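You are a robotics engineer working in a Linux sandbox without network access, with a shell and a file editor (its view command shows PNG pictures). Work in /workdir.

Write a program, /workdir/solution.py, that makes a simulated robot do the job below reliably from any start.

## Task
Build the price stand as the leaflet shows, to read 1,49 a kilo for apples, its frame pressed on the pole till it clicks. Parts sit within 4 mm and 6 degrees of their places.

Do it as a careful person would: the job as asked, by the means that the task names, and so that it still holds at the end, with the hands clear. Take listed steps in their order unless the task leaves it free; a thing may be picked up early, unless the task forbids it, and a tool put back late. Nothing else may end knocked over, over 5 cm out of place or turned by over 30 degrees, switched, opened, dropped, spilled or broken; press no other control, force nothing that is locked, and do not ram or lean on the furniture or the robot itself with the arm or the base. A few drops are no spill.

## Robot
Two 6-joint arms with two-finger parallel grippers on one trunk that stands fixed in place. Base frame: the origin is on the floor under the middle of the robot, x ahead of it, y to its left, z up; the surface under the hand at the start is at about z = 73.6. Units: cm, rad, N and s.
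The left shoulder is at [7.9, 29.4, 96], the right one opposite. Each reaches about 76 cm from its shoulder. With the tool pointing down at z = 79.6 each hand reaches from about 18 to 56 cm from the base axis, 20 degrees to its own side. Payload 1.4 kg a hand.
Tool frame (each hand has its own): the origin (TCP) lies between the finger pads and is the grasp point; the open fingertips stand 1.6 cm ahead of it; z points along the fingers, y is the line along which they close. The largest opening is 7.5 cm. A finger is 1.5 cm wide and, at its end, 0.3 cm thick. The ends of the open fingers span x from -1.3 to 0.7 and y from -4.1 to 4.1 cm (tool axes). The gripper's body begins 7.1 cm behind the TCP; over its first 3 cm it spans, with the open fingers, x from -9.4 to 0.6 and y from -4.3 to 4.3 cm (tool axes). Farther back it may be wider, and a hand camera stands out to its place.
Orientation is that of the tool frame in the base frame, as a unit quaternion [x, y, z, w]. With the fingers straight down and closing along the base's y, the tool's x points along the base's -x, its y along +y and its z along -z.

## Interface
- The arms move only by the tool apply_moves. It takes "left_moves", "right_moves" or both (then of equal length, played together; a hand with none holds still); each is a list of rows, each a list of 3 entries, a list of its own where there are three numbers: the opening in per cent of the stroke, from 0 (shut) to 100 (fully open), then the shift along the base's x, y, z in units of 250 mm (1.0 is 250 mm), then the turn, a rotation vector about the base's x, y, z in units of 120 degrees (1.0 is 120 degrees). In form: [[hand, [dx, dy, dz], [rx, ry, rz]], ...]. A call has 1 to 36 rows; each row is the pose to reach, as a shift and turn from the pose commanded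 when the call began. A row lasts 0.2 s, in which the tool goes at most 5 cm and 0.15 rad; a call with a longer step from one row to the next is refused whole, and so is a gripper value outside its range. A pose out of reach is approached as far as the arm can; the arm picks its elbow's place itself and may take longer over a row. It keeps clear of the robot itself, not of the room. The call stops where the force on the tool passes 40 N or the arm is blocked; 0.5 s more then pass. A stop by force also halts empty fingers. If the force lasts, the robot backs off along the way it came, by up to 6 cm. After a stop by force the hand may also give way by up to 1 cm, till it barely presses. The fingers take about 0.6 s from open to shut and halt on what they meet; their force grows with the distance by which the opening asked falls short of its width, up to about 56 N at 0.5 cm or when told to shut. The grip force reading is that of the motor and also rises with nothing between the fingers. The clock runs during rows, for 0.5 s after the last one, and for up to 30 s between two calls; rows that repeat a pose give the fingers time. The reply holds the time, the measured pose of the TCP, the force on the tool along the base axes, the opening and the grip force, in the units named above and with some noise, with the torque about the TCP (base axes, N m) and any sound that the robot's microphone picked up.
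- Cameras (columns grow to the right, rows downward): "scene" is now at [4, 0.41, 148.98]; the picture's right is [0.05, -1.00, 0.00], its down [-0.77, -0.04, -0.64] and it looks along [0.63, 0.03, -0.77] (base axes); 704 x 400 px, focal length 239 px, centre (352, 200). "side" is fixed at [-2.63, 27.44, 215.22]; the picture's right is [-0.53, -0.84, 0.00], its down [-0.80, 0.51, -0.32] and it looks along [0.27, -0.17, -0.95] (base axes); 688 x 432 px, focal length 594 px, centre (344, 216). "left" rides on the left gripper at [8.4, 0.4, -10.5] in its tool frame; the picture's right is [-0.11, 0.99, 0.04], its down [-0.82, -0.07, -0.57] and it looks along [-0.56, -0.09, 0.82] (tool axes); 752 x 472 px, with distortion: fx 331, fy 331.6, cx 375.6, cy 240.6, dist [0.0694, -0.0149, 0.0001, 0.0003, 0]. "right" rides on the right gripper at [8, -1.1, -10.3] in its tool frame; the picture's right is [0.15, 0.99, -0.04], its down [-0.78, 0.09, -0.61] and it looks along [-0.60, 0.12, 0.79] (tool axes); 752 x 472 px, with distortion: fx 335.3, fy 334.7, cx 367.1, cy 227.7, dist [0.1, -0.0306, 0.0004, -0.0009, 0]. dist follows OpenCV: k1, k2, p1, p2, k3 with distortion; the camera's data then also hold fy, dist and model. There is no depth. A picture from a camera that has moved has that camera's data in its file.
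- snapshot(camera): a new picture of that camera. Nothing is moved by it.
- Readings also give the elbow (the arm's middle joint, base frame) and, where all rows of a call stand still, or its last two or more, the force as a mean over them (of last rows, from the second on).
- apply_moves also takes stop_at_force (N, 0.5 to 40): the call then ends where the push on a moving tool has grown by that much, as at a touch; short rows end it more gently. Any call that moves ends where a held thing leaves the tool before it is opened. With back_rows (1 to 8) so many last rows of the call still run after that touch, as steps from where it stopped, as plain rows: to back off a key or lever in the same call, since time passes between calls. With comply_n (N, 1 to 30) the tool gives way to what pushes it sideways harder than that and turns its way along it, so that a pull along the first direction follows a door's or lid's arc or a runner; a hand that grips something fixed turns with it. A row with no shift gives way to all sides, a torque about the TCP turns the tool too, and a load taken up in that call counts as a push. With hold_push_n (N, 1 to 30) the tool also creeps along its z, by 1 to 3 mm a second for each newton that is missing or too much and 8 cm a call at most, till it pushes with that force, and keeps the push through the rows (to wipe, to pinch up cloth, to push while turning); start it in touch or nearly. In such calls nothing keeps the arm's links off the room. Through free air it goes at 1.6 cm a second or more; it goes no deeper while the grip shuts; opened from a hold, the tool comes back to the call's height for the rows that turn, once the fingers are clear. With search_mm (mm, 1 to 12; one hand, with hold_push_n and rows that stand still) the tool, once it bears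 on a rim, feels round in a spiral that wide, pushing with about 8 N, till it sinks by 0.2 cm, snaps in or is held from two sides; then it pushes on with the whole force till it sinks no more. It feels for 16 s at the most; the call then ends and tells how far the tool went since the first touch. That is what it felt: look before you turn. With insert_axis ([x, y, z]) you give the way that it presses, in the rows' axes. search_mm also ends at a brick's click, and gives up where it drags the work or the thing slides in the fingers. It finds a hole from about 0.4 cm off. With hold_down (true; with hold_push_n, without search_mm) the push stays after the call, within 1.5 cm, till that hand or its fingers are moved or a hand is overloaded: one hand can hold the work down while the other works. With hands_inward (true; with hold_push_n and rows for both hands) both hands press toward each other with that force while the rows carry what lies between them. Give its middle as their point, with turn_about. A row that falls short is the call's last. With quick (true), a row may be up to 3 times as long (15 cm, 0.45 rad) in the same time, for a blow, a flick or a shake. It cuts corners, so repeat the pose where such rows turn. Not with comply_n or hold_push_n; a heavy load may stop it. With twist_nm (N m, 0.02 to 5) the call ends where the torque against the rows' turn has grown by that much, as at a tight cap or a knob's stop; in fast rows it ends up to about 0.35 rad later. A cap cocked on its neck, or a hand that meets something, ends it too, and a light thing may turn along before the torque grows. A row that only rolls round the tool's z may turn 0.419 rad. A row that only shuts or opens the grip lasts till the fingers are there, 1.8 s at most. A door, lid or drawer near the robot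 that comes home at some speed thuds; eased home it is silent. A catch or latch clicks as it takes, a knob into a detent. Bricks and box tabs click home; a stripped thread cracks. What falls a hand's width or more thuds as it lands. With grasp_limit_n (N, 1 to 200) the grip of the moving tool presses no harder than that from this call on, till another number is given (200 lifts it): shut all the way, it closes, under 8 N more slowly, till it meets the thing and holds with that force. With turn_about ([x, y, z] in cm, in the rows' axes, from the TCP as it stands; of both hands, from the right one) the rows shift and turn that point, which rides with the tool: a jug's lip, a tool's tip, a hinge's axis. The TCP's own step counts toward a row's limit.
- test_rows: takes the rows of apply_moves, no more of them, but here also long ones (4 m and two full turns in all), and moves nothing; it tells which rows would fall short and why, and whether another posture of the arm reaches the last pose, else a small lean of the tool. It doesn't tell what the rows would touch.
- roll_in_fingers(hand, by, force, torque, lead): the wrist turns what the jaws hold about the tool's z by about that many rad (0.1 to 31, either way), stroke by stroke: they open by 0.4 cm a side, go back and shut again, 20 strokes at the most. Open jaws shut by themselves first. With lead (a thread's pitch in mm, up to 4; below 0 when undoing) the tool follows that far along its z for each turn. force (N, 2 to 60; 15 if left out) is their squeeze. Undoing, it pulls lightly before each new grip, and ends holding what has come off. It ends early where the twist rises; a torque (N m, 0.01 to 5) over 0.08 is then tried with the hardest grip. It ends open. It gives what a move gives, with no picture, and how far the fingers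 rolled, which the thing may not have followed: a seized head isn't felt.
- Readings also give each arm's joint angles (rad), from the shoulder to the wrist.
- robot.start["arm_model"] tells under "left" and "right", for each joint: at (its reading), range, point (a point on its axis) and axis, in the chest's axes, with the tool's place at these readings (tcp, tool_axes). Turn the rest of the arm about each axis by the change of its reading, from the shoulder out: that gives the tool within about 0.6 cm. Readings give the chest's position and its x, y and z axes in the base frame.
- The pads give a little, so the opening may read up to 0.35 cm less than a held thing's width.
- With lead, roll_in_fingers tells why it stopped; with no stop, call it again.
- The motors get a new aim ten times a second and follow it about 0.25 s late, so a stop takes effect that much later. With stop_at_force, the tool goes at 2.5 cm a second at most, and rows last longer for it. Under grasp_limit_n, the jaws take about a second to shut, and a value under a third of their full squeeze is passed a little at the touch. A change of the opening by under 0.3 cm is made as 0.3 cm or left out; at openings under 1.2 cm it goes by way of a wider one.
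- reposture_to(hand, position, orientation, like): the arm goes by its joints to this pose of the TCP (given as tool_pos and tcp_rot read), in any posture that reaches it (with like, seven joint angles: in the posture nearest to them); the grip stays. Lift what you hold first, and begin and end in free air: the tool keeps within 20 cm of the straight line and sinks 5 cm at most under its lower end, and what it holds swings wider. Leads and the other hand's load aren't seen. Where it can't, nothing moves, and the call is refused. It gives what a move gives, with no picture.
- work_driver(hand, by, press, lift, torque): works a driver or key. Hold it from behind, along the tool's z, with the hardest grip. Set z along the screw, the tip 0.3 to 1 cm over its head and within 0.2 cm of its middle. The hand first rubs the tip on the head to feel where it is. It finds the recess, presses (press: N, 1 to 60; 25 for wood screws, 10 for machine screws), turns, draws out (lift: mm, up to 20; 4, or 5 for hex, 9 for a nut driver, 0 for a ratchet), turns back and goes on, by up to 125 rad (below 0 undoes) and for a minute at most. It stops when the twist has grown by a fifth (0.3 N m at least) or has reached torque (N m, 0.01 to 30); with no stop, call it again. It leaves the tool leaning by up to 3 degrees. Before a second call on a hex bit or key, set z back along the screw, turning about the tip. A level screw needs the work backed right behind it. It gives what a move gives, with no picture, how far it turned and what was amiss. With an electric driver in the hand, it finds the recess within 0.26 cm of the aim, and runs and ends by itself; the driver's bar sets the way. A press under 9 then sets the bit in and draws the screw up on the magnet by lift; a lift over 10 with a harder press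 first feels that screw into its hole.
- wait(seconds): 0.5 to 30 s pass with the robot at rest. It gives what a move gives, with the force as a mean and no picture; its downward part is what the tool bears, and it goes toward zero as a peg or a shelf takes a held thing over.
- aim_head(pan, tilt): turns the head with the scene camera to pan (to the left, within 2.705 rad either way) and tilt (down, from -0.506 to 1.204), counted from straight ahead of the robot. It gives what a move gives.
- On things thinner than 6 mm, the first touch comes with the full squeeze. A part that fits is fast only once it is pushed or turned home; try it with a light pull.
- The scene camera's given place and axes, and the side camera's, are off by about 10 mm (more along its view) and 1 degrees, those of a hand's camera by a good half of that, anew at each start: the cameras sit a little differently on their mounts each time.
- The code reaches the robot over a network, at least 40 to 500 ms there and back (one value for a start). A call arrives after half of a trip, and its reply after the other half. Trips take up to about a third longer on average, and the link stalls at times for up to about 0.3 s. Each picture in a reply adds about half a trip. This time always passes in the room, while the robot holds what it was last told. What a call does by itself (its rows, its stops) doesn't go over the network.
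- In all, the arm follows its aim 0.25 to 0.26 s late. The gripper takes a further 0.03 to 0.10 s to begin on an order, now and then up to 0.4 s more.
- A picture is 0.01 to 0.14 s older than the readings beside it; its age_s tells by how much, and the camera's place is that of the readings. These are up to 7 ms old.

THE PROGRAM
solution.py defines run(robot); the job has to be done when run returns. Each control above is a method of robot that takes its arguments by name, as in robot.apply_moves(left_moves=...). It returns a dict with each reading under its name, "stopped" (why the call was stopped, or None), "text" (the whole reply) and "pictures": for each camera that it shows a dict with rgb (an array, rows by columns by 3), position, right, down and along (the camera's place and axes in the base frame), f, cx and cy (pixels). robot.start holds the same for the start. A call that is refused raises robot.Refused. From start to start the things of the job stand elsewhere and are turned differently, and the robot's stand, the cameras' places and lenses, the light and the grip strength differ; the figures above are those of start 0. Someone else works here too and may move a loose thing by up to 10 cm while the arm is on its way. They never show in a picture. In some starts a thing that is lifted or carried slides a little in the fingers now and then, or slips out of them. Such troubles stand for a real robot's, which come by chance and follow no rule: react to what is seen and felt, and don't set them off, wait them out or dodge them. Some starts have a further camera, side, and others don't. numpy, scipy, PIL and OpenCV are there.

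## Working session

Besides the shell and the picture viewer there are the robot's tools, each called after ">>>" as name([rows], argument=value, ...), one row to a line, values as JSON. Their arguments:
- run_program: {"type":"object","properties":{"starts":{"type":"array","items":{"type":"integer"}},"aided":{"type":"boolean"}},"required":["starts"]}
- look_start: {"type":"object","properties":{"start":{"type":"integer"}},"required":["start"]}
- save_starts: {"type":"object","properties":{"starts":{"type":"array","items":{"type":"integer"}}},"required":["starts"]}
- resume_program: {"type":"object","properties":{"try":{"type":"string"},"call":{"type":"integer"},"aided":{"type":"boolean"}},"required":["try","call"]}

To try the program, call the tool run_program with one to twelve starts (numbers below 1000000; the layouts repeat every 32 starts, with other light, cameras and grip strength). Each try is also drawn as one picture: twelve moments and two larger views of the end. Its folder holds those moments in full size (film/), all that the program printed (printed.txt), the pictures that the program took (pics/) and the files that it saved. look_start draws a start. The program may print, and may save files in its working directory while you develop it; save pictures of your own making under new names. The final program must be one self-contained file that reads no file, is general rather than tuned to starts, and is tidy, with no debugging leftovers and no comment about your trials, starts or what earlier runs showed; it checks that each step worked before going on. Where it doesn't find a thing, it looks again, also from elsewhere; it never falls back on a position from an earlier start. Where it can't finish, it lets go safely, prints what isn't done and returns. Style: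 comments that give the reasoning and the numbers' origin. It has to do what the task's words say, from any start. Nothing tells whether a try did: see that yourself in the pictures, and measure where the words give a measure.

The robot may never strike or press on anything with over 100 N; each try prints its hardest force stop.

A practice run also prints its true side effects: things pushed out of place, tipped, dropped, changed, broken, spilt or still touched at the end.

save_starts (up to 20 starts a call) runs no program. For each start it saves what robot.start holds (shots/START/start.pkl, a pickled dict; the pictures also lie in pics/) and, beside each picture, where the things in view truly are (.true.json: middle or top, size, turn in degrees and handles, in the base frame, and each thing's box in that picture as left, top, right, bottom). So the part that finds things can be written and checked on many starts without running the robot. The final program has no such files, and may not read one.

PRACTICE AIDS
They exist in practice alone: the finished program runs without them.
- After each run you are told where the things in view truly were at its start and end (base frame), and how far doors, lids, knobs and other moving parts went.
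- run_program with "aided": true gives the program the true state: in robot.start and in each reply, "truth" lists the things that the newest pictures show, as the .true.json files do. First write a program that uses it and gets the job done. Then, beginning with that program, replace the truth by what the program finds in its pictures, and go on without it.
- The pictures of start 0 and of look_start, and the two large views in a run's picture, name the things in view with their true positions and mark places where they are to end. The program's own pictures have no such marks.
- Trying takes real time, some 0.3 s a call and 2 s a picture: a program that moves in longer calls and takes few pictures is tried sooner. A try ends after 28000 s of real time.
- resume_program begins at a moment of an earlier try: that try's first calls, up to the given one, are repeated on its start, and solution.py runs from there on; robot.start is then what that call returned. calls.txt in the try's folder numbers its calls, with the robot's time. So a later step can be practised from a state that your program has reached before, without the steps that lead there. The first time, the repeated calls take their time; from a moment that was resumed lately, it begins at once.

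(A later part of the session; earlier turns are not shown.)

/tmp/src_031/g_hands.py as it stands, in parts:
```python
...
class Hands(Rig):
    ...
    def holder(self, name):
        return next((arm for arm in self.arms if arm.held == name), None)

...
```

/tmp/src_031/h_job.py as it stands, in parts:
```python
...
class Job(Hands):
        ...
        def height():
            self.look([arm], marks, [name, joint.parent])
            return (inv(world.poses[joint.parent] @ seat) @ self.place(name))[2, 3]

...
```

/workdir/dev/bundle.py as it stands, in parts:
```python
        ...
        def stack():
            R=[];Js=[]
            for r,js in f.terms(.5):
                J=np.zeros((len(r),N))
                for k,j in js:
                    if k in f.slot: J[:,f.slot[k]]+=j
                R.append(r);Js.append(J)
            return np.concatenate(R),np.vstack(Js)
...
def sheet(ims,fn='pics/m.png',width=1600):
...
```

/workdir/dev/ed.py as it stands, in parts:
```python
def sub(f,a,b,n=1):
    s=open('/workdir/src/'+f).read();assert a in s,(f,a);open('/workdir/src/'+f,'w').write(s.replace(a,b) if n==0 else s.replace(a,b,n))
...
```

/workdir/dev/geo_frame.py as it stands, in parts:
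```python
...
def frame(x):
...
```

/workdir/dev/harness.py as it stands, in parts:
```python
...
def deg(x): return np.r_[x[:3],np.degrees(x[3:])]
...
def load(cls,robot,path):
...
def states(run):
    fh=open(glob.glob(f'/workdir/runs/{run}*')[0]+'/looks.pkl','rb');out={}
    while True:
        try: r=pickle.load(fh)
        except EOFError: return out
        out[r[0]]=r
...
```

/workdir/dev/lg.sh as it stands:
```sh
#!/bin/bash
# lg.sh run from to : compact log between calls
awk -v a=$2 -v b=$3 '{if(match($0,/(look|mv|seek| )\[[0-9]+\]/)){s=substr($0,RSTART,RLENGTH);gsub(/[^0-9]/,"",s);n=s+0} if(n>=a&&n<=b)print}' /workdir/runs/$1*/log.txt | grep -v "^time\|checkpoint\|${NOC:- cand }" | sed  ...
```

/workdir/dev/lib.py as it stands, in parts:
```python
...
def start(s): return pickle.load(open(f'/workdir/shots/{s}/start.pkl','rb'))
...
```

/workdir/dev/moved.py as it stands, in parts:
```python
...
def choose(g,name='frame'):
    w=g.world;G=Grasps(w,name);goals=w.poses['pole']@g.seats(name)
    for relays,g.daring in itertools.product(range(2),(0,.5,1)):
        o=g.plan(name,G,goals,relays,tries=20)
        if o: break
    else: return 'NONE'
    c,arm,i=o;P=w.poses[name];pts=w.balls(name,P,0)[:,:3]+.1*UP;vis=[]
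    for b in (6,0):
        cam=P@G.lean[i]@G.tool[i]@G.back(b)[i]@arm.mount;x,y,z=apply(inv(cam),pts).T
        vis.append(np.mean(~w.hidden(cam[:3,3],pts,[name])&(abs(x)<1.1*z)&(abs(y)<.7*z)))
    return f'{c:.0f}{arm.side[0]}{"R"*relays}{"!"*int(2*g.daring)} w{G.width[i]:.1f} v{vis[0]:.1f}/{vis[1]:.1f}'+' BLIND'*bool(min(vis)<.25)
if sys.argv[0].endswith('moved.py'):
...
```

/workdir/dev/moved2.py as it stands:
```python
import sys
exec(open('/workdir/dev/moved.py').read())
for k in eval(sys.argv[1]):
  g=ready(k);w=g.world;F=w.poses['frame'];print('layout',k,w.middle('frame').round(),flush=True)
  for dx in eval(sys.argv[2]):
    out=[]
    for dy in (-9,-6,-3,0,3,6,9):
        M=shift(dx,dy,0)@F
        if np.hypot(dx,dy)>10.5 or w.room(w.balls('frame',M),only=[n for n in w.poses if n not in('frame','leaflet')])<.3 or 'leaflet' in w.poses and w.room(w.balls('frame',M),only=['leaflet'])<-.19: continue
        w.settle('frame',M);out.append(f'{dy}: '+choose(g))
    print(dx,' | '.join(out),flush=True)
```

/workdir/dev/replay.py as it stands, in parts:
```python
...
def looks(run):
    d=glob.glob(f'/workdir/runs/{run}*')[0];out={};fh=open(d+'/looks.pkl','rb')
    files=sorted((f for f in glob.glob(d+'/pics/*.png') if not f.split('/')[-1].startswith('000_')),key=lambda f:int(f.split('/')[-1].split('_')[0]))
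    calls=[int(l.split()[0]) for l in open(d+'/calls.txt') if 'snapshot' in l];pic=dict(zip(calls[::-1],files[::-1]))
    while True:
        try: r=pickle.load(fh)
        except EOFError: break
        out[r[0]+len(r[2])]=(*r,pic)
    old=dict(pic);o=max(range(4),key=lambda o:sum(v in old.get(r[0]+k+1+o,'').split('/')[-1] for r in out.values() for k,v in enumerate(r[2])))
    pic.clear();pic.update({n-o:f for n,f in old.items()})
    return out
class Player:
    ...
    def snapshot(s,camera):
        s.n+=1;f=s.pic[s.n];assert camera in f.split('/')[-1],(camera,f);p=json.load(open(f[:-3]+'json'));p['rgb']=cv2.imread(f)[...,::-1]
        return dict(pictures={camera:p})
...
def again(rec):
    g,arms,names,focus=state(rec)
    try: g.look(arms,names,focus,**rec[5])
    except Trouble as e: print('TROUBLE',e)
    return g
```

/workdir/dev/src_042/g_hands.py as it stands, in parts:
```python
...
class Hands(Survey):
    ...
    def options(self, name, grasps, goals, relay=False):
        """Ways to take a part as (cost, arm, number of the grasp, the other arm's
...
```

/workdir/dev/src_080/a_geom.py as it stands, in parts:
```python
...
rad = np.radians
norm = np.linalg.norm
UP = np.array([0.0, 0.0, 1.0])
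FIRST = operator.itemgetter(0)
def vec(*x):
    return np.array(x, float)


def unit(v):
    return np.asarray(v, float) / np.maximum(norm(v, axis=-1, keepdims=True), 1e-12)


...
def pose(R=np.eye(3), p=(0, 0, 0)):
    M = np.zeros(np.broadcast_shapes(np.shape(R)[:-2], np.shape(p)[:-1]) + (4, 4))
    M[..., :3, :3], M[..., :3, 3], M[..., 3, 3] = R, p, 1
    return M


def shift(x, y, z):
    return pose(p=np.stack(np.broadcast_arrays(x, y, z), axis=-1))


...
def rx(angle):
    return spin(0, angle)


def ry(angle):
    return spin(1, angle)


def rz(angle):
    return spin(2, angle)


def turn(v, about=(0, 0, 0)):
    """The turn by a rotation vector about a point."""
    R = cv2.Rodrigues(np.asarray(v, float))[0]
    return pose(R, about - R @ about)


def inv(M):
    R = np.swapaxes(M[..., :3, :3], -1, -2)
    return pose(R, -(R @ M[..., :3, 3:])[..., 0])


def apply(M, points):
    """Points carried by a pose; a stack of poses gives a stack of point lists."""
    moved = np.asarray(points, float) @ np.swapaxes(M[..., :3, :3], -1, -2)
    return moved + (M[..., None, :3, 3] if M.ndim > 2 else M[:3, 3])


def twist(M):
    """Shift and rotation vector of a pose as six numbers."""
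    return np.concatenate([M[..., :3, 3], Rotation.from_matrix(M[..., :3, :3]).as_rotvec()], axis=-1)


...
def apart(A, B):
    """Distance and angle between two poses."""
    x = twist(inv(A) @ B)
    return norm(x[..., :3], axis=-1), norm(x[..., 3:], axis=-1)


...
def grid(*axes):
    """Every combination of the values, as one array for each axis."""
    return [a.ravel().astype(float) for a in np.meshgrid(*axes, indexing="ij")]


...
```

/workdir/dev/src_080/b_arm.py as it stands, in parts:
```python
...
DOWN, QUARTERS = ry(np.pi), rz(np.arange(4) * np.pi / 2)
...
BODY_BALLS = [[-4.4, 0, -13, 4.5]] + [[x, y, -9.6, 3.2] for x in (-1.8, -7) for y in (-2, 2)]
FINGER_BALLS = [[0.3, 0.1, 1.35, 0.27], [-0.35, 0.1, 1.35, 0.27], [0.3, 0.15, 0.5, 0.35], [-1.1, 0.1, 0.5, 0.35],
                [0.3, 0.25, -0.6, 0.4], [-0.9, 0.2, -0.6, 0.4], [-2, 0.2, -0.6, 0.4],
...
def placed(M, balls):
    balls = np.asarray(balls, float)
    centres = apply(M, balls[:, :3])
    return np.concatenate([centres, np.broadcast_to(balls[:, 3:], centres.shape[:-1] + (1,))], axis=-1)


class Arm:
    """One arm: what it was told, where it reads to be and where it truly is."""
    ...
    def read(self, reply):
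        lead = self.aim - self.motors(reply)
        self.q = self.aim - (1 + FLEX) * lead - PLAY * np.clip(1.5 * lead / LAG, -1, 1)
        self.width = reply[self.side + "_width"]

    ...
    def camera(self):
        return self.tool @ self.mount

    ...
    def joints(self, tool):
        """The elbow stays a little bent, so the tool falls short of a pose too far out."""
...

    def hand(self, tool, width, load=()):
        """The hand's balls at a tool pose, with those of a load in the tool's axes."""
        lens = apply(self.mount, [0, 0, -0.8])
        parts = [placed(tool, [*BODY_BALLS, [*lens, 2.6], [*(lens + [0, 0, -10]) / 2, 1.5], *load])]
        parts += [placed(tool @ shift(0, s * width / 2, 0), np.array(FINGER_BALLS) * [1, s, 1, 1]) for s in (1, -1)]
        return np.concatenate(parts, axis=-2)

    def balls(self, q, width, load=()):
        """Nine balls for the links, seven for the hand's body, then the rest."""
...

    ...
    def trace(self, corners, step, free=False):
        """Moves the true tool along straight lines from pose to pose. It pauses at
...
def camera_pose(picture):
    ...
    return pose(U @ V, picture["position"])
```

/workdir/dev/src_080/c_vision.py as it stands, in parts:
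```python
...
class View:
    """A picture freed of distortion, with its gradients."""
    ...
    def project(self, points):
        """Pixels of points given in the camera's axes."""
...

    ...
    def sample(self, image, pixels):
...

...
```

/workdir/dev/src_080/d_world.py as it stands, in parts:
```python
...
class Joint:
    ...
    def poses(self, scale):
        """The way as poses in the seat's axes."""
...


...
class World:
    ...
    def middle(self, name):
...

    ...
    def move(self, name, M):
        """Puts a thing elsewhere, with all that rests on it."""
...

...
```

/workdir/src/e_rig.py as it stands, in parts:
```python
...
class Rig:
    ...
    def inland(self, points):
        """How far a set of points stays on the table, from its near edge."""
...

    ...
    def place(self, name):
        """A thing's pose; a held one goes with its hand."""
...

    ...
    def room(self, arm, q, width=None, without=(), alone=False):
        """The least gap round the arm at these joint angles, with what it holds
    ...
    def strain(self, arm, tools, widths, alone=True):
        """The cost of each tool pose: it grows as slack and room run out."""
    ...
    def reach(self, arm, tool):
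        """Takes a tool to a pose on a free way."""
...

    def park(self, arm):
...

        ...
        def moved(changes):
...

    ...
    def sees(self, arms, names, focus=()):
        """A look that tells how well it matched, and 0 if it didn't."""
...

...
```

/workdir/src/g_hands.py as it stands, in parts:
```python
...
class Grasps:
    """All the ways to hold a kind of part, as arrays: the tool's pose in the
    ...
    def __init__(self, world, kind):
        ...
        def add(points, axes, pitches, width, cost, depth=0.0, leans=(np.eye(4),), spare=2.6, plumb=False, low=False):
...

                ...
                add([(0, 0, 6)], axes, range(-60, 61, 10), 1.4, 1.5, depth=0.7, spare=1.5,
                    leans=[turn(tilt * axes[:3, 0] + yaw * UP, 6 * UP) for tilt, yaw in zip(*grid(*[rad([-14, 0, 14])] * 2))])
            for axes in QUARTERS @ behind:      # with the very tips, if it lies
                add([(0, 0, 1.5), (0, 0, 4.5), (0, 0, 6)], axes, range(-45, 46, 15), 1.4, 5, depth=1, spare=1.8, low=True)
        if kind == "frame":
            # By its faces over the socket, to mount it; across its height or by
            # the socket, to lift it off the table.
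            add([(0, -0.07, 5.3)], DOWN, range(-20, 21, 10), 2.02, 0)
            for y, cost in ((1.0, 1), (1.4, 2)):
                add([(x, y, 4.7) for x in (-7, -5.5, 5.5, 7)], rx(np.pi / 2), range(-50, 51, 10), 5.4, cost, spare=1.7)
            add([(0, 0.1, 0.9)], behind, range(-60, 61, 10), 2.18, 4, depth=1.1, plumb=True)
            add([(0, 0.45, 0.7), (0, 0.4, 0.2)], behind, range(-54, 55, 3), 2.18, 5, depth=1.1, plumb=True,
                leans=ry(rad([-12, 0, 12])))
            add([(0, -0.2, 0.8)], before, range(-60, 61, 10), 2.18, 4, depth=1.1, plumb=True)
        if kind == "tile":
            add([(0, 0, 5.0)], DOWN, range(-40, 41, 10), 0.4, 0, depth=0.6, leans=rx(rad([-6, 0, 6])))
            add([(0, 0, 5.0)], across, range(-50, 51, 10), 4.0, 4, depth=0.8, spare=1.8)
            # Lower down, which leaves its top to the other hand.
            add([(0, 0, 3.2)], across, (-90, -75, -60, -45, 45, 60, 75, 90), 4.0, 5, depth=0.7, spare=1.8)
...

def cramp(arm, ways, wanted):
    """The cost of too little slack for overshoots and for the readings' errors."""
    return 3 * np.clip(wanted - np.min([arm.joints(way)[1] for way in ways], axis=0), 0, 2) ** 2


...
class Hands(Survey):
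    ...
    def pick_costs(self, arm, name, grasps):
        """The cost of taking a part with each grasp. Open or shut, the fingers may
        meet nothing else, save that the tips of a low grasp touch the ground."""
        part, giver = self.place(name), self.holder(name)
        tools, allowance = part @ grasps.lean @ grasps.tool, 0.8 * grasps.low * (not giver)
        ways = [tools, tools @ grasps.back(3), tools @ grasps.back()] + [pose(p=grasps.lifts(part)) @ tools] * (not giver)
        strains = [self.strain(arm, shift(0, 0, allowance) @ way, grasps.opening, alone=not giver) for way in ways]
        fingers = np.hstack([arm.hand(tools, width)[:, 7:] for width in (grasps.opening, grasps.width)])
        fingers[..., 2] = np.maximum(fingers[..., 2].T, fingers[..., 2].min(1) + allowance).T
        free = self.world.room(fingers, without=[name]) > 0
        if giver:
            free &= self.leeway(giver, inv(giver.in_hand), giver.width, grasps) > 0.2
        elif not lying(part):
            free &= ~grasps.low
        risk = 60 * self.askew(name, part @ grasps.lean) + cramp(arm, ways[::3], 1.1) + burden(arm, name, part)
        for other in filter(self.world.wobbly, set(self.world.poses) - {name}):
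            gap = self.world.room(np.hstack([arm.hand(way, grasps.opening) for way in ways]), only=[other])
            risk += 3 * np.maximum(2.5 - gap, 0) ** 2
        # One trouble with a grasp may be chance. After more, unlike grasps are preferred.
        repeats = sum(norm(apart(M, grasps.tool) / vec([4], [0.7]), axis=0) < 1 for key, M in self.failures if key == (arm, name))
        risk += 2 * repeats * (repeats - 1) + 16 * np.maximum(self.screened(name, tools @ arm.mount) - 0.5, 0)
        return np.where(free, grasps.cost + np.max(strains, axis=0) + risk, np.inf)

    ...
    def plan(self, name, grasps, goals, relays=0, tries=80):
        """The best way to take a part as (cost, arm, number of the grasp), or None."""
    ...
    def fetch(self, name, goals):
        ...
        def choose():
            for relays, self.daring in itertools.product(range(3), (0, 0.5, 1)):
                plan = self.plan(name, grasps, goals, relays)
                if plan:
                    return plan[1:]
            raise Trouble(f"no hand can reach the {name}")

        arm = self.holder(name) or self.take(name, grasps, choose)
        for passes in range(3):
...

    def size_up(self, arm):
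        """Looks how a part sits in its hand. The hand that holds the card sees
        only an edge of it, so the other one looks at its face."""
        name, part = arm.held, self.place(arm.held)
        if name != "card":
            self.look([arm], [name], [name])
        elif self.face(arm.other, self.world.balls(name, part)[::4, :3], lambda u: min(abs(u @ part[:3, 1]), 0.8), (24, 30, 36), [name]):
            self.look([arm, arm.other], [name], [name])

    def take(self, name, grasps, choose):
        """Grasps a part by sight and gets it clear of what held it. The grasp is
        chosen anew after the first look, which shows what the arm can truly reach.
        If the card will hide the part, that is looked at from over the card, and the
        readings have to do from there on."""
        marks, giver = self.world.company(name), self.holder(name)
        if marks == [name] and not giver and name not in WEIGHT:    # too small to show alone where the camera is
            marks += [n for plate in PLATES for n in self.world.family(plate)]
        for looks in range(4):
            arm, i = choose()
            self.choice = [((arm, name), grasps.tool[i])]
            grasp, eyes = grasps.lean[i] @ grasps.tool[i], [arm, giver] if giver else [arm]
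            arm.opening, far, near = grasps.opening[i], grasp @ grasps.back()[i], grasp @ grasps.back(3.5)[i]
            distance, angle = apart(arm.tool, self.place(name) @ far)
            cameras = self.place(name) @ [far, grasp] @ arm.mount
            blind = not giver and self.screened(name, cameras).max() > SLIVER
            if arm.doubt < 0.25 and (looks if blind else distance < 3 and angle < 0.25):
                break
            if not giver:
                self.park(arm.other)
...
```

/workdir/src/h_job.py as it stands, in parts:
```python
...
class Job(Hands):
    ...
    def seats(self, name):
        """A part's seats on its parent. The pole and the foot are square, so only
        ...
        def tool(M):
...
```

```bash
cd /workdir; cat > /tmp/t.py <<'E'
import sys
exec(open('/workdir/dev/replay.py').read())
L=looks('084_start816')
for n in (77,96,112):
    g=again(L[n]);w=g.world;G=Grasps(w,'frame');goals=w.poses['pole']@g.seats('frame');g.daring=0
    c,arm,i=g.plan('frame',G,goals,0);P=w.poses['frame'];T=P@G.lean[i]@G.tool[i]
    B=arm.hand(T,G.opening[i]);r=np.array([w.room(b[None],only=['card']) for b in B]);rf=np.array([w.room(b[None],only=['frame']) for b in B])
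    print(n,'cost %.1f'%c,'frame mid',w.middle('frame'),'card',w.middle('card'),'card up',w.poses['card'][:3,2],'scale',w.scale,'table',w.table)
    print('  tool in part',G.tool[i][:3,3],'z',G.tool[i][:3,2],'lean',deg(twist(G.lean[i]))[3:],'T',T[:3,3],T[:3,2],'slack',arm.joints(T)[1])
    print('  card room',np.sort(r)[:4],np.argsort(r)[:4],'frame room',np.sort(rf)[:4],np.argsort(rf)[:4], 'mount',arm.mount[:3,3])
    print('  card top in tool',apply(inv(T)@w.poses['card'],w.scale*np.array([[-9,0,12.5],[0,0,12.5],[9,0,12.5]])).tolist())
E
python3 /tmp/t.py 2>&1 | grep -v "^ look" | sed -E 's/([0-9]\.[0-9]{2})[0-9]+/\1/g'; ls runs/084_start816/film; sed -n 8,14p runs/084_start816/calls.txt | cut -c1-60;  sed -n 78,84p runs/084_start816/calls.txt | cut -c1-60
```

```text
77 cost 22.3 frame mid [60.39 31.87 74.84] card [50.43 32.44 81.54] card up [0.02 0.01 1.  ] scale 1.09 table 73.67
  tool in part [-0.    1.46 -0.18] z [ 0.   -0.93  0.36] lean [0. 0. 0.] T [56.16 31.96 76.26] [ 0.37  0.01 -0.93] slack 9.16
  card room [0.12 0.32 0.47 0.49] [6 2 1 0] frame room [0.82 0.82 1.13 1.13] [10 32 31  9] mount [  7.44   0.67 -10.32]
  card top in tool [[0.52, 10.39, -12.91], [0.77, 0.59, -13.29], [1.01, -9.21, -13.67]]
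Traceback (most recent call last):
  File "/tmp/t.py", line 6, in <module>
    c,arm,i=g.plan('frame',G,goals,0);P=w.poses['frame'];T=P@G.lean[i]@G.tool[i]
    ^^^^^^^
TypeError: cannot unpack non-iterable NoneType object
00_0s.png
01_29s.png
02_84s.png
03_103s.png
04_126s.png
05_152s.png
06_196s.png
07_224s.png
08_253s.png
09_293s.png
10_373s.png
11_421s.png
8 22.5 s snapshot
9 28.7 s apply_moves
10 28.8 s snapshot
11 63.3 s apply_moves
12 67.3 s apply_moves
13 67.4 s snapshot
14 71.2 s apply_moves
78 208.4 s snapshot
79 212.5 s apply_moves
80 212.6 s snapshot
81 216.8 s apply_moves
82 219.4 s apply_moves
83 221.4 s apply_moves
84 222.6 s apply_moves
```

```bash
cd /workdir; cp dev/src_080/g_hands.py src/g_hands.py; python3 - <<'E'
exec(open('/workdir/dev/ed.py').read())
sub('g_hands.py','''            risk += 3 * np.maximum(2.5 - gap, 0) ** 2
''','''            risk += 3 * np.maximum(2.5 - gap, 0) ** 2
        # One trouble with a grasp may be chance. After more, unlike grasps are preferred.
        repeats = sum(norm(apart(M, grasps.tool) / vec([4], [0.7]), axis=0) < 1 for key, M in self.failures if key == (arm, name))
        risk += 2 * repeats * (repeats - 1)
''')
sub('g_hands.py','''            arm, i = choose()
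''','''            arm, i = choose()
            self.choice = [((arm, name), grasps.tool[i])]
''')
sub('g_hands.py','''            for y, cost in ((1.0, 1), (1.4, 2)):
                add([(x, y, 4.7) for x in (-7, -5.5, 5.5, 7)], rx(np.pi / 2), range(-50, 51, 10), 5.4, cost, spare=1.7)
''','''            # Tipped up about a long edge, it is in reach from 4 mm farther for each degree.
            tips = [turn([rad(angle), 0, 0], world.scale * (7.4 if angle > 0 else 2) * UP) for angle in range(-12, 13, 4)]
            for y, cost, leans in ((1.0, 1, tips), (1.4, 2, [np.eye(4)])):
                add([(x, y, 4.7) for x in (-7, -5.5, 5.5, 7)], rx(np.pi / 2), range(-50, 51, 10), 5.4, cost, leans=leans, spare=1.7)
''')
sub('b_arm.py','''        parts = [placed(tool, [*BODY_BALLS, [*lens, 2.6], [*(lens + [0, 0, -10]) / 2, 1.5], *load])]
''','''        camera = [[*share * lens - (1 - share) * 10 * UP, radius] for share, radius in ((1, 2.6), (0.5, 1.5), (0.2, 1))]    # and its stalk
        parts = [placed(tool, [*BODY_BALLS, *camera, *load])]
''')
E
diff -r dev/src_080 src; python3 - <<'E'
import sys;sys.argv=['x']
exec(open('/workdir/dev/replay.py').read())
for a in(-12,12):
    L=turn([rad(a),0,0],(7.4 if a>0 else 2)*UP);print(a,apply(L,[[0,0,2],[0,0,7.4]]).tolist())
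E
export OMP_NUM_THREADS=1 OPENBLAS_NUM_THREADS=1; sed -i "s/ w{G.width\[i\]:.1f}/ w{G.width[i]:.1f} L{np.degrees(apart(G.lean[i],np.eye(4))[1]):.0f}/" dev/moved.py; (timeout 500 python3 dev/moved2.py "[16]" "(-1,0,1.7,3,5)" > /tmp/mv0.txt 2>&1 &  timeout 500 python3 dev/moved2.py "[12,11,24]" "(-8,-4,0,4)" > /tmp/mv1.txt 2>&1; wait); cat /tmp/mv0.txt /tmp/mv1.txt
```

```text
diff -r dev/src_080/b_arm.py src/b_arm.py
180c180,181
<         parts = [placed(tool, [*BODY_BALLS, [*lens, 2.6], [*(lens + [0, 0, -10]) / 2, 1.5], *load])]
---
>         camera = [[*share * lens - (1 - share) * 10 * UP, radius] for share, radius in ((1, 2.6), (0.5, 1.5), (0.2, 1))]    # and its stalk
>         parts = [placed(tool, [*BODY_BALLS, *camera, *load])]
diff -r dev/src_080/e_rig.py src/e_rig.py
33a34
>         self.choice, self.failures = [], []     # the grasp chosen last, and those that ended in a trouble
diff -r dev/src_080/g_hands.py src/g_hands.py
41,42c41,44
<             for y, cost in ((1.0, 1), (1.4, 2)):
<                 add([(x, y, 4.7) for x in (-7, -5.5, 5.5, 7)], rx(np.pi / 2), range(-50, 51, 10), 5.4, cost, spare=1.7)
---
>             # Tipped up about a long edge, it is in reach from 4 mm farther for each degree.
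>             tips = [turn([rad(angle), 0, 0], world.scale * (7.4 if angle > 0 else 2) * UP) for angle in range(-12, 13, 4)]
>             for y, cost, leans in ((1.0, 1, tips), (1.4, 2, [np.eye(4)])):
>                 add([(x, y, 4.7) for x in (-7, -5.5, 5.5, 7)], rx(np.pi / 2), range(-50, 51, 10), 5.4, cost, leans=leans, spare=1.7)
124a127,129
>         # One trouble with a grasp may be chance. After more, unlike grasps are preferred.
>         repeats = sum(norm(apart(M, grasps.tool) / vec([4], [0.7]), axis=0) < 1 for key, M in self.failures if key == (arm, name))
>         risk += 2 * repeats * (repeats - 1)
272a278
>             self.choice = [((arm, name), grasps.tool[i])]
diff -r dev/src_080/h_job.py src/h_job.py
249a250
>         self.choice, self.failures = [], self.failures + self.choice
-12 [[0.0, 0.0, 2.0], [0.0, 1.1227231304159004, 7.281997043962551]]
12 [[0.0, 1.1227231304159004, 2.118002956037449], [0.0, 0.0, 7.4]]
layout 16 [58. 25. 75.]
-1 -9: 10l w5.8 L4 v0.6/0.6 | -6: 10l w5.8 L4 v1.0/1.0 | -3: 10l w5.8 L4 v1.0/1.0 | 0: 10l w5.8 L0 v0.5/0.6 | 3: 9l w5.8 L0 v0.5/0.6 | 6: 9l w5.8 L0 v1.0/1.0 | 9: 9l w5.8 L0 v1.0/1.0
0 -9: 10l w5.8 L4 v0.6/0.6 | -6: 10l w5.8 L4 v0.6/0.6 | -3: 10l w5.8 L4 v0.5/0.6 | 0: 10l w5.8 L4 v0.6/0.6 | 3: 10l w5.8 L4 v1.0/1.0 | 6: 10l w5.8 L4 v1.0/1.0 | 9: 10l w5.8 L4 v1.0/1.0
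1.7 -9: 12l w2.3 L0 v1.0/1.0 | -6: 11l w5.8 L8 v0.5/0.6 | -3: 11l w5.8 L8 v0.5/0.6 | 0: 11l w5.8 L8 v0.6/0.6 | 3: 11l w5.8 L8 v0.6/0.6 | 6: 11l w5.8 L8 v1.0/1.0 | 9: 11l w5.8 L8 v1.0/1.0
3 9: 12l w5.8 L8 v1.0/1.0
5 9: 13l w5.8 L12 v0.6/0.7
layout 12 [66. 23. 75.]
-8 
-4 
0 -9: 12l w2.2 L0 v1.0/1.0 | -6: 12l w2.2 L0 v1.0/1.0 | -3: 13l w2.2 L0 v0.7/0.7 | 0: NONE | 3: NONE | 6: NONE | 9: NONE
4 -9: 13l w2.2 L0 v1.0/1.0 | -6: 13l w2.2 L0 v1.0/1.0 | -3: 14l w2.2 L0 v0.8/0.9 | 0: NONE | 3: NONE | 6: NONE | 9: NONE
layout 11 [75. 32. 75.]
-8 -6: NONE | -3: NONE | 0: NONE | 3: NONE | 6: 16l w2.1 L12 v1.0/1.0
-4 -9: 12l w2.1 L0 v1.0/1.0 | -6: 12l w2.1 L0 v1.0/1.0 | -3: 12l w2.1 L0 v1.0/1.0 | 0: 12l w2.1 L0 v1.0/1.0 | 3: 12l w2.1 L0 v1.0/1.0 | 6: 12l w2.1 L0 v1.0/1.0 | 9: 12l w2.1 L0 v1.0/1.0
0 -9: 13l w2.1 L0 v1.0/1.0 | -6: 13l w2.1 L0 v1.0/1.0 | -3: 13l w2.1 L0 v1.0/1.0 | 0: 13l w2.1 L0 v1.0/1.0 | 3: 13l w2.1 L0 v1.0/1.0 | 6: 13l w2.1 L0 v1.0/1.0 | 9: 13l w2.1 L0 v1.0/1.0
4 -9: NONE | -6: NONE | -3: NONE | 0: NONE | 3: NONE | 6: NONE | 9: NONE
layout 24 [66. 22. 74.]
-8 -6: 10l w5.4 L0 v1.0/1.0 | -3: 10l w5.4 L0 v1.0/1.0 | 0: 11l w5.4 L4 v0.6/0.7 | 3: 10l w5.4 L4 v0.6/0.7 | 6: 10l w5.4 L4 v0.6/0.7
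-4 -9: 12l w2.2 L0 v1.0/1.0 | -6: 12l w2.2 L0 v1.0/1.0 | -3: 12l w2.2 L0 v1.0/1.0 | 0: 12l w2.2 L0 v1.0/1.0 | 3: 12l w2.2 L0 v1.0/1.0 | 6: 13l w2.2 L0 v1.0/1.0 | 9: 14l w5.4 L12 v0.6/0.6
0 -9: 12l w2.2 L0 v1.0/1.0 | -6: 12l w2.2 L0 v1.0/1.0 | -3: 12l w2.2 L0 v1.0/1.0 | 0: 12l w2.2 L0 v1.0/1.0 | 3: 12l w2.2 L0 v1.0/1.0 | 6: 13l w2.2 L0 v1.0/1.0 | 9: 15l w2.2 L0 v1.0/1.0
4 -9: 13l w2.2 L0 v1.0/1.0 | -6: 13l w2.2 L0 v1.0/1.0 | -3: 12l w2.2 L0 v1.0/1.0 | 0: 12l w2.2 L0 v1.0/1.0 | 3: 12l w2.2 L0 v1.0/1.0 | 6: 12l w2.2 L0 v1.0/1.0 | 9: 12l w2.2 L0 v1.0/1.0
```

```bash
cd /workdir; cat > /tmp/t.py <<'E'
import sys
exec(open('/workdir/dev/replay.py').read())
for d in sorted(glob.glob('/workdir/runs/0[5-8]*_start*')):
    st=int(d.split('start')[1])
    if not os.path.exists(d+'/looks.pkl') or int(d.split('/')[-1][:3])<60: continue
    out=[]
    try:
      for n,r in states(d.split('/')[-1]).items():
        _,D=pickle.loads(r[1]);w=D['world']
        for a in D['arms']:
            if a.side not in r[2] or 'card' not in w.poses or any(b.held=='card' for b in D['arms']): continue
            B=a.hand(a.tool,a.width);rm=w.room(B[7:8],only=['card'])
            if rm<1: out.append(f'{n}{r[4][:1]}:{rm:.1f}')
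    except Exception as e: out.append(repr(e)[:30])
    if out or st%32==12: print(d.split('/')[-1],st%32,' '.join(out).replace("'",''))
E
python3 /tmp/t.py
```

```text
066_start524 12 75[frame]:0.5 78[frame]:-1.0 87[frame]:0.5
068_start569 25 282[card]:0.7
073_start645 5 244[card]:0.4
073_start652 12 87[frame]:0.6 89[frame]:-0.7 96[frame]:0.9
073_start656 16 78[frame]:0.7 80[frame]:-0.8 89[frame]:0.2
083_start816 16 83[frame]:0.1 85[frame]:-0.7 94[frame]:-0.2
```

```bash
cd /workdir; dev/lg.sh 066_start524 75 87 120 | grep mv; dev/lg.sh 073_start652 87 96 120 | grep mv;  dev/lg.sh 073_start656 78 89 120 | grep mv; cat > /tmp/t.py <<'E'
import sys
exec(open('/workdir/dev/replay.py').read())
c=[]
for f in sorted(glob.glob('/workdir/shots/*/start.pkl')):
    S=pickle.load(open(f,'rb'))
    class R: start=S
    for side in('left','right'):
        a=Arm(R,side)
        for cam in('scene','side'):
            if cam not in S['pictures']: continue
            C=camera_pose(S['pictures'][cam]);u=a.tool[:3,3]+12*UP-C[:3,3]
            c.append((abs(unit(u)@a.tool[:3,1])*S['pictures'][cam]['f']/norm(u),f,side,cam))
ims=[]
for _,f,side,cam in sorted(c,reverse=True)[:6]:
    S=pickle.load(open(f,'rb'))
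    class R: start=S
    a=Arm(R,side);v=View(S['pictures'][cam]);C=camera_pose(S['pictures'][cam]);P=lambda p:v.project(apply(inv(C)@a.tool,p))
    m=P([1,0,-9]);K=4;M=np.array([[K,0,200-K*m[0]],[0,K,200-K*m[1]]]);im=cv2.warpAffine((255*(v.rgb/255)**.55).astype(np.uint8),M,(400,400),flags=cv2.INTER_CUBIC)
    for b in a.hand(np.eye(4),7.5)[:8]:
        z=apply(inv(C)@a.tool,b[:3])[2];cv2.circle(im,tuple((K*(P(b[:3])-m)+200).astype(int).tolist()),int(K*b[3]*v.focal[0]/z),(255,0,0),1)
    ims.append(im)
sheet(ims,'/workdir/pics/m.png',1200)
E
python3 /tmp/t.py
```

```text
 mv[75] l trace 2.9 miss [-0.1 0.0 -0.0] F [-0.2, 0.3, 1.7]
 mv[77] l settle 0.4 miss [-0.1 0.1 -0.2] F [2.4, 0.2, 0.5] w4.82
 mv[78] l trace 3.2 miss [0.1 0.1 0.7] F [1.2, -0.8, 7.9]
 mv[80] l settle 0.8 miss [0.3 0.3 0.8] F [5.5, 0.4, 7.0] w4.82
 mv[81] l settle 0.9 miss [0.3 -0.0 0.8] F [3.7, 0.7, 8.1] w4.82
 mv[82] l settle 0.9 miss [0.4 -0.0 0.8] F [5.3, 1.0, 7.8] w4.82
 mv[83] l settle 1.0 miss [0.6 -0.0 0.9] F [5.0, 0.5, 8.8] w4.82
 mv[84] l settle 1.1 miss [0.2 -0. 0.8] F [-1.5, 0.5, 5.3] w4.82
 mv[85] l grip 0.0 miss [-0.1 -0.0 -0.0] F [2.7, 1.0, 1.4] w2.15
 mv[87] l trace 3.0 miss [-0.0 0.1 -0.2] F [-0.5, 0.1, -3.6]
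 mv[87] l trace 2.6 miss [0.0 -0.0 0.1] F [0.2, -0.8, 1.4]
 mv[89] l trace 3.7 miss [0.1 0.0 0.6] F [0.9, 0.5, 7.6]
 mv[91] l settle 0.7 miss [0.3 0. 0.7] F [4.4, 0.1, 6.9] w4.83
 mv[92] l settle 0.8 miss [0.5 -0.0 0.8] F [4.5, -1.5, 7.6] w4.83
 mv[93] l settle 1.0 miss [0.5 -0.0 0.8] F [2.3, 0.7, 9.1] w4.83
 mv[94] l grip 0.0 miss [0.0 -0.0 0.] F [0.7, 0.0, 5.2] w2.14
 mv[96] l trace 3.0 miss [0.1 0. 0.3] F [2.6, 0.3, -2.6]
 mv[78] l trace 2.9 miss [0.1 -0.0 0.1] F [0.8, -0.3, 1.0]
 mv[80] l trace 3.8 miss [-0.0 -0.2 0.2] F [-0.1, -0.6, 4.5]
 mv[82] l settle 0.4 miss [-0. 0. 0.3] F [4.7, -2.0, 7.2] w4.98
 mv[83] l settle 0.4 miss [-0.0 -0.0 0.3] F [5.4, -0.9, 6.7] w4.98
 mv[84] l settle 0.4 miss [-0.1 -0.0 0.3] F [3.4, -1.2, 8.3] w4.98
 mv[85] l settle 0.4 miss [-0.1 0.0 0.3] F [3.3, -1.2, 7.9] w4.98
 mv[86] l settle 0.4 miss [-0.1 -0.0 0.3] F [4.6, -1.3, 8.5] w4.98
 mv[87] l grip 0.0 miss [0.0 0.0 0.0] F [1.7, -1.1, 7.2] w2.32
 mv[89] l trace 3.0 miss [0.0 0.0 0.0] F [-0.4, -0.4, -3.5]
```

View /workdir/pics/m.png

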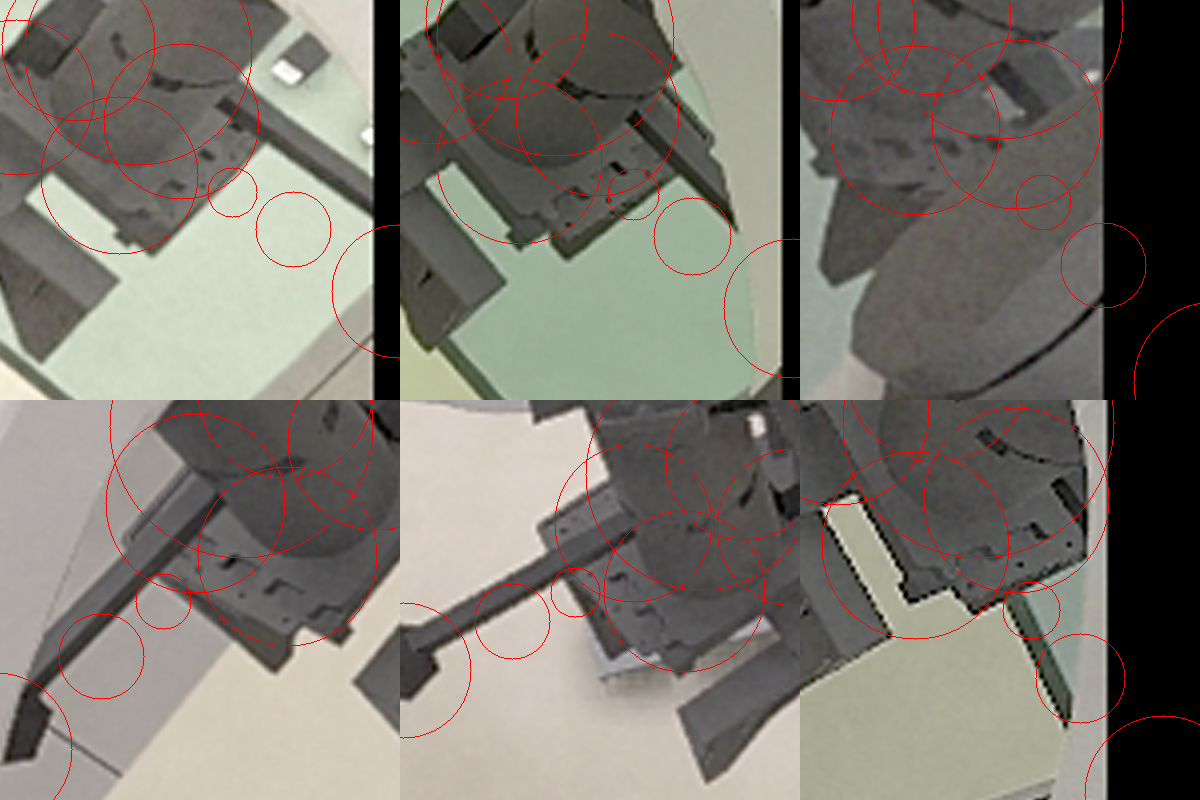

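```bash
cd /workdir; cat > /tmp/t.py <<'E'
import sys
exec(open('/workdir/dev/replay.py').read())
c=[]
for d in sorted(glob.glob('/workdir/runs/07[68]_start*')):
    L=looks(d.split('/')[-1]);best=None
    for n,r in L.items():
        if len(r[2])<2: continue
        _,D=pickle.loads(r[1])
        for k,s in enumerate(r[2]):
            a=D[s];o=D['left' if s=='right' else 'right']
            if max(a.doubt,o.doubt)>.4: continue
            p=apply(inv(a.camera)@o.tool,[[0,0,-13],[9,0,-12]])
            if np.all((abs(p[:,0])<1.05*p[:,2])&(p[:,1]>-.68*p[:,2])&(p[:,1]<.3*p[:,2])):
                q=abs(unit(a.camera[:3,3]-apply(o.tool,[4,0,-12]))@o.tool[:3,1])-max(0,(p[:,1]/p[:,2]).max())
                if best is None or q>best[0]: best=(q,d,n,r,k,a,o)
    if best: c.append(best)
ims=[]
for q,d,n,r,k,a,o in sorted(c,key=FIRST,reverse=True)[:6]:
    v=View(Player(r[0]+k,r[-1]).snapshot(a.side)['pictures'][a.side])
    z,x=np.meshgrid(np.arange(-18,-4,.03),np.arange(-4,13,.03),indexing='ij');y=o.mount[1,3]*np.clip((x+4.4)/12.4,0,1)
    im=v.sample((255*(v.rgb/255)**.55).astype(np.uint8),v.project(apply(inv(a.camera)@o.tool,np.stack([x,y,z],-1)))).copy()
    for X in range(-4,13,2):
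        for Z in range(-18,-4,2): cv2.circle(im,(int((X+4)/.03),int((Z+18)/.03)),2,(0,255,0) if X and Z!=-10 else (0,0,255),-1)
    for b in o.hand(np.eye(4),7.5)[:-42]: cv2.circle(im,(int((b[0]+4)/.03),int((b[2]+18)/.03)),int(b[3]/.03),(255,0,0),1)
    print(d[-12:],n,o.side,round(q,2),o.mount[:3,3],o.given_mount[:3,3]);ims.append(im)
sheet(ims,'/workdir/pics/m.png',1750)
E
python3 /tmp/t.py
```

```text
078_start715 318 left 0.99 [  8.27   0.64 -10.28] [ 7.85  0.67 -9.85]
076_start692 317 right 0.85 [  7.7   -0.41 -10.18] [ 7.67 -0.06 -9.93]
076_start668 285 left 0.83 [ 8.12  0.23 -8.91] [ 8.29  0.64 -9.84]
076_start673 312 left 0.8 [  8.01   0.04 -10.44] [  8.24   0.08 -10.18]
078_start723 65 left 0.8 [ 7.63  0.63 -9.41] [  8.07   0.72 -10.14]
076_start696 146 right 0.77 [ 7.56 -0.46 -9.74] [  7.77  -0.11 -10.11]
```

View /workdir/pics/m.png

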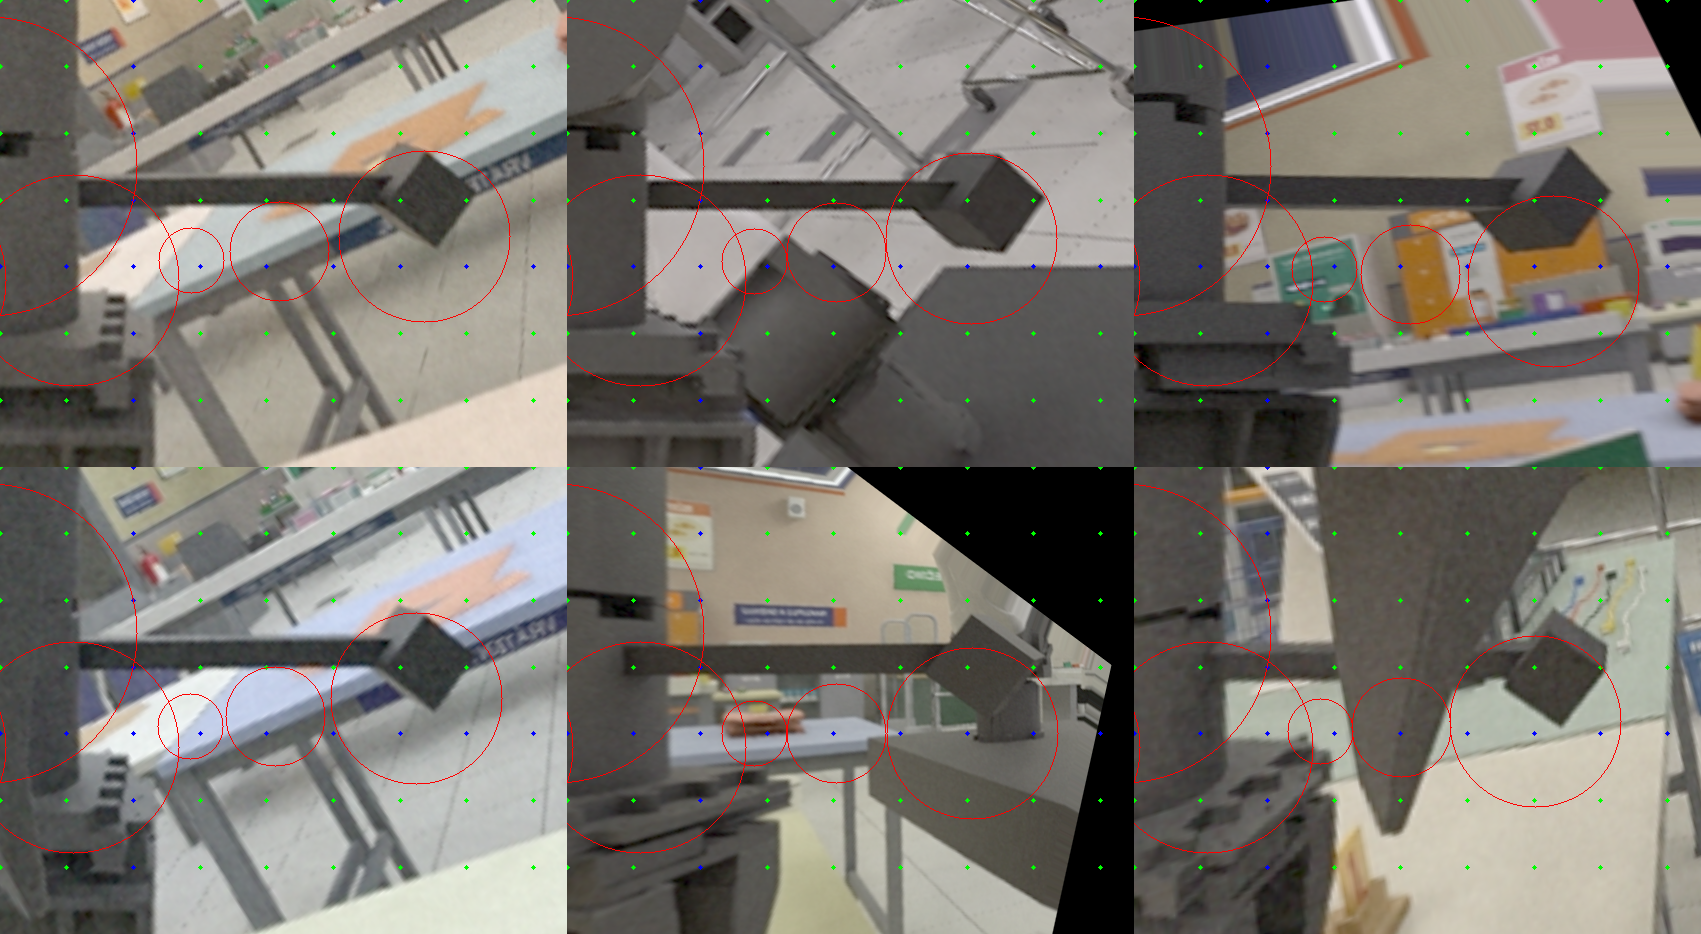

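```bash
cd /workdir; python3 - <<'E'
exec(open('/workdir/dev/ed.py').read())
sub('b_arm.py','''        lens = apply(self.mount, [0, 0, -0.8])
        camera = [[*share * lens - (1 - share) * 10 * UP, radius] for share, radius in ((1, 2.6), (0.5, 1.5), (0.2, 1))]    # and its stalk
        parts = [placed(tool, [*BODY_BALLS, *camera, *load])]
''','''        parts = [placed(tool, [*BODY_BALLS, *CAMERA_BALLS, *load])]
''')
sub('b_arm.py','''FINGER_BALLS = [''','''CAMERA_BALLS = [[8.5, 0, -11.7, 2.7]] + [[x, 0, -12.2, 0.8] for x in (3.7, 0.9, 2.3, 5.1)]      # with its stalk
FINGER_BALLS = [''')
sub('g_hands.py','''                    return plan[1:]
''','''                    return plan[1:]
            if name == "frame" and not self.holder(name):
                self.shove(name, grasps, goals)
''')
sub('g_hands.py','''    def size_up(self, arm):''','''    def plan_shove(self, name, grasps, goals):
        """The best push that brings the lying frame to where it can be grasped, as
        (cost, arm, the tool's pose before it in the frame's axes, shift), or None."""
        world, part, options, self.daring = self.world, self.place(name), [(np.inf,)], 0
        yaw, pitch, lean = grid(rad(range(0, 360, 15)), *[rad(range(-40, 41, 10))] * 2)
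        for (side, inward), distance in itertools.product(FRAME_SIDES, (4, 8, 12)):
            direction = unit(part[:3, :3] @ inward * [1, 1, 0])
            steps = pose(p=np.linspace(0, distance + 2, 4)[:, None] * direction)    # 2 cm more, since it may turn
            swept = placed(steps @ part, world.balls(name))
            world.move(name, shift(*distance * direction) @ part)
            free = world.room(swept, [name], world.poses).min() > 0.1 and self.inland(swept).min() > 0
            plan = free and self.plan(name, grasps, goals, tries=6)
            # The fingertips come down 1.5 cm before that side, at under half of its height.
            tip = apply(part, world.scale * vec(*side)) - 1.5 * direction
            tools = shift(*tip[:2], world.table + 0.8) @ rz(yaw) @ DOWN @ ry(pitch) @ rx(lean) @ shift(0, 0, -1.6)
            for arm in self.arms if plan else ():
                strains = []
                for step in steps:
                    world.move(name, step @ part)
                    strains += [self.strain(arm, shift(0, 0, z) @ step @ tools, 0) for z in (0, 5)]
                costs = np.max(strains, axis=0) + pitch ** 2 + lean ** 2 + plan[0] + 0.2 * (distance + abs(world.middle(name)[1]))
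                options.append((costs.min(), arm, inv(part) @ tools[costs.argmin()], (distance + 2) * direction))
        world.move(name, part)
        return min(options, key=FIRST)[1:]

    def shove(self, name, grasps, goals):
        """Close behind the card, no grasp gets to the frame. Then shut fingers push
        it out over the table."""
        push = self.plan_shove(name, grasps, goals)
        if push:
            arm, tool, way = push
            self.park(arm.other)
            arm.opening = 0
            self.reach(arm, shift(0, 0, 5) @ self.place(name) @ tool)
            self.sees([arm], [name], [name])
            stops = [4 * UP, 0 * UP, way + 1.2 * unit(way), way + 5 * UP]
            arm.trace(list(pose(p=stops) @ self.place(name) @ tool), 0.5)
            self.world.move(name, shift(*way) @ self.place(name))

    def size_up(self, arm):''')
sub('g_hands.py','''        """The best push that brings the lying frame to where it can be grasped, as
        (cost, arm, the tool's pose before it in the frame's axes, shift), or None."""''','''        """The best push that brings the lying frame to where it can be grasped, if
        there is one: the arm, its tool's first pose in the frame's axes, and the shift."""''')
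sub('g_hands.py','''

def cramp(''','''# Where the lying frame is pushed, and which way, for the push to go through its centre of mass.
FRAME_SIDES = [((9.45, 0, 4.3), (-1, 0, 0)), ((-9.45, 0, 4.3), (1, 0, 0)), ((0, 0, 7.4), -UP), ((0, 0, 0), UP)]


def cramp(''')
sub('../dev/moved.py',"    else: return 'NONE'","""    else:
        t=time.time();p=g.plan_shove(name,G,goals)
        return 'shove %s %s z%s x%s %.0fs'%(p[0].side[0],p[2][:2].round(),(w.poses[name]@p[1])[:3,2].round(1),(w.poses[name]@p[1])[:3,0].round(1),time.time()-t) if p else 'NONE'""")
E
grep -n -B3 -A3 "^FRAME_SIDES" src/g_hands.py
export OMP_NUM_THREADS=1 OPENBLAS_NUM_THREADS=1; (timeout 550 python3 dev/moved2.py "[12]" "(0,4)" > /tmp/mv0.txt 2>&1 &  timeout 550 python3 dev/moved2.py "[11]" "(-8,4)" > /tmp/mv1.txt 2>&1; wait); cat /tmp/mv0.txt /tmp/mv1.txt
```

```text
92-HANDOVER = 4                # cost of changing hands
93-MEETING = (26, -14, 94), (48, 14, 110)      # corners of the space in which that is done
94-# Where the lying frame is pushed, and which way, for the push to go through its centre of mass.
95:FRAME_SIDES = [((9.45, 0, 4.3), (-1, 0, 0)), ((-9.45, 0, 4.3), (1, 0, 0)), ((0, 0, 7.4), -UP), ((0, 0, 0), UP)]
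96-
97-
98-def cramp(arm, ways, wanted):
layout 12 [66. 23. 75.]
0 -9: 12l w2.2 L0 v1.0/1.0 | -6: 12l w2.2 L0 v1.0/0.9 | -3: 13l w2.2 L0 v0.7/0.7 | 0: shove l [  0. -10.] z[ 0.3 -0.2 -0.9] x[ 0.   1.  -0.2] 2s | 3: NONE | 6: NONE | 9: shove l [-0. 14.] z[ 0.3 -0.2 -0.9] x[ 0.   1.  -0.2] 2s
4 -9: 13l w2.2 L0 v1.0/1.0 | -6: 13l w2.2 L0 v1.0/1.0 | -3: 12l w2.2 L0 v0.8/0.8 | 0: 17l w2.2 L12 v0.7/0.7 | 3: shove l [  0. -10.] z[ 0.5  0.2 -0.9] x[ 0.  -1.  -0.2] 2s | 6: shove l [  0. -14.] z[ 0.5  0.2 -0.9] x[ 0.  -1.  -0.2] 2s | 9: shove l [  0. -14.] z[ 0.6  0.2 -0.8] x[-0.2 -0.9 -0.3] 2s
layout 11 [75. 32. 75.]
-8 -6: shove l [6. 0.] z[ 0.5  0.2 -0.8] x[-0.4 -0.7 -0.5] 4s | -3: shove l [6. 0.] z[ 0.5 -0.4 -0.8] x[-0.2  0.8 -0.5] 4s | 0: shove l [6. 0.] z[ 0.5 -0.2 -0.8] x[-0.4  0.7 -0.5] 4s | 3: shove l [-0. 10.] z[ 0.5 -0.  -0.9] x[ 0.  1. -0.] 5s | 6: 17l w2.1 L12 v1.0/1.0
4 -9: 23l w2.1 L12 v1.0/1.0 | -6: 17l w2.1 L0 v1.0/1.0 | -3: 16l w2.1 L0 v1.0/1.0 | 0: 16l w2.1 L0 v1.0/1.0 | 3: 17l w2.1 L0 v1.0/1.0 | 6: 19l! w2.1 L0 v1.0/1.0 | 9: NONE
```

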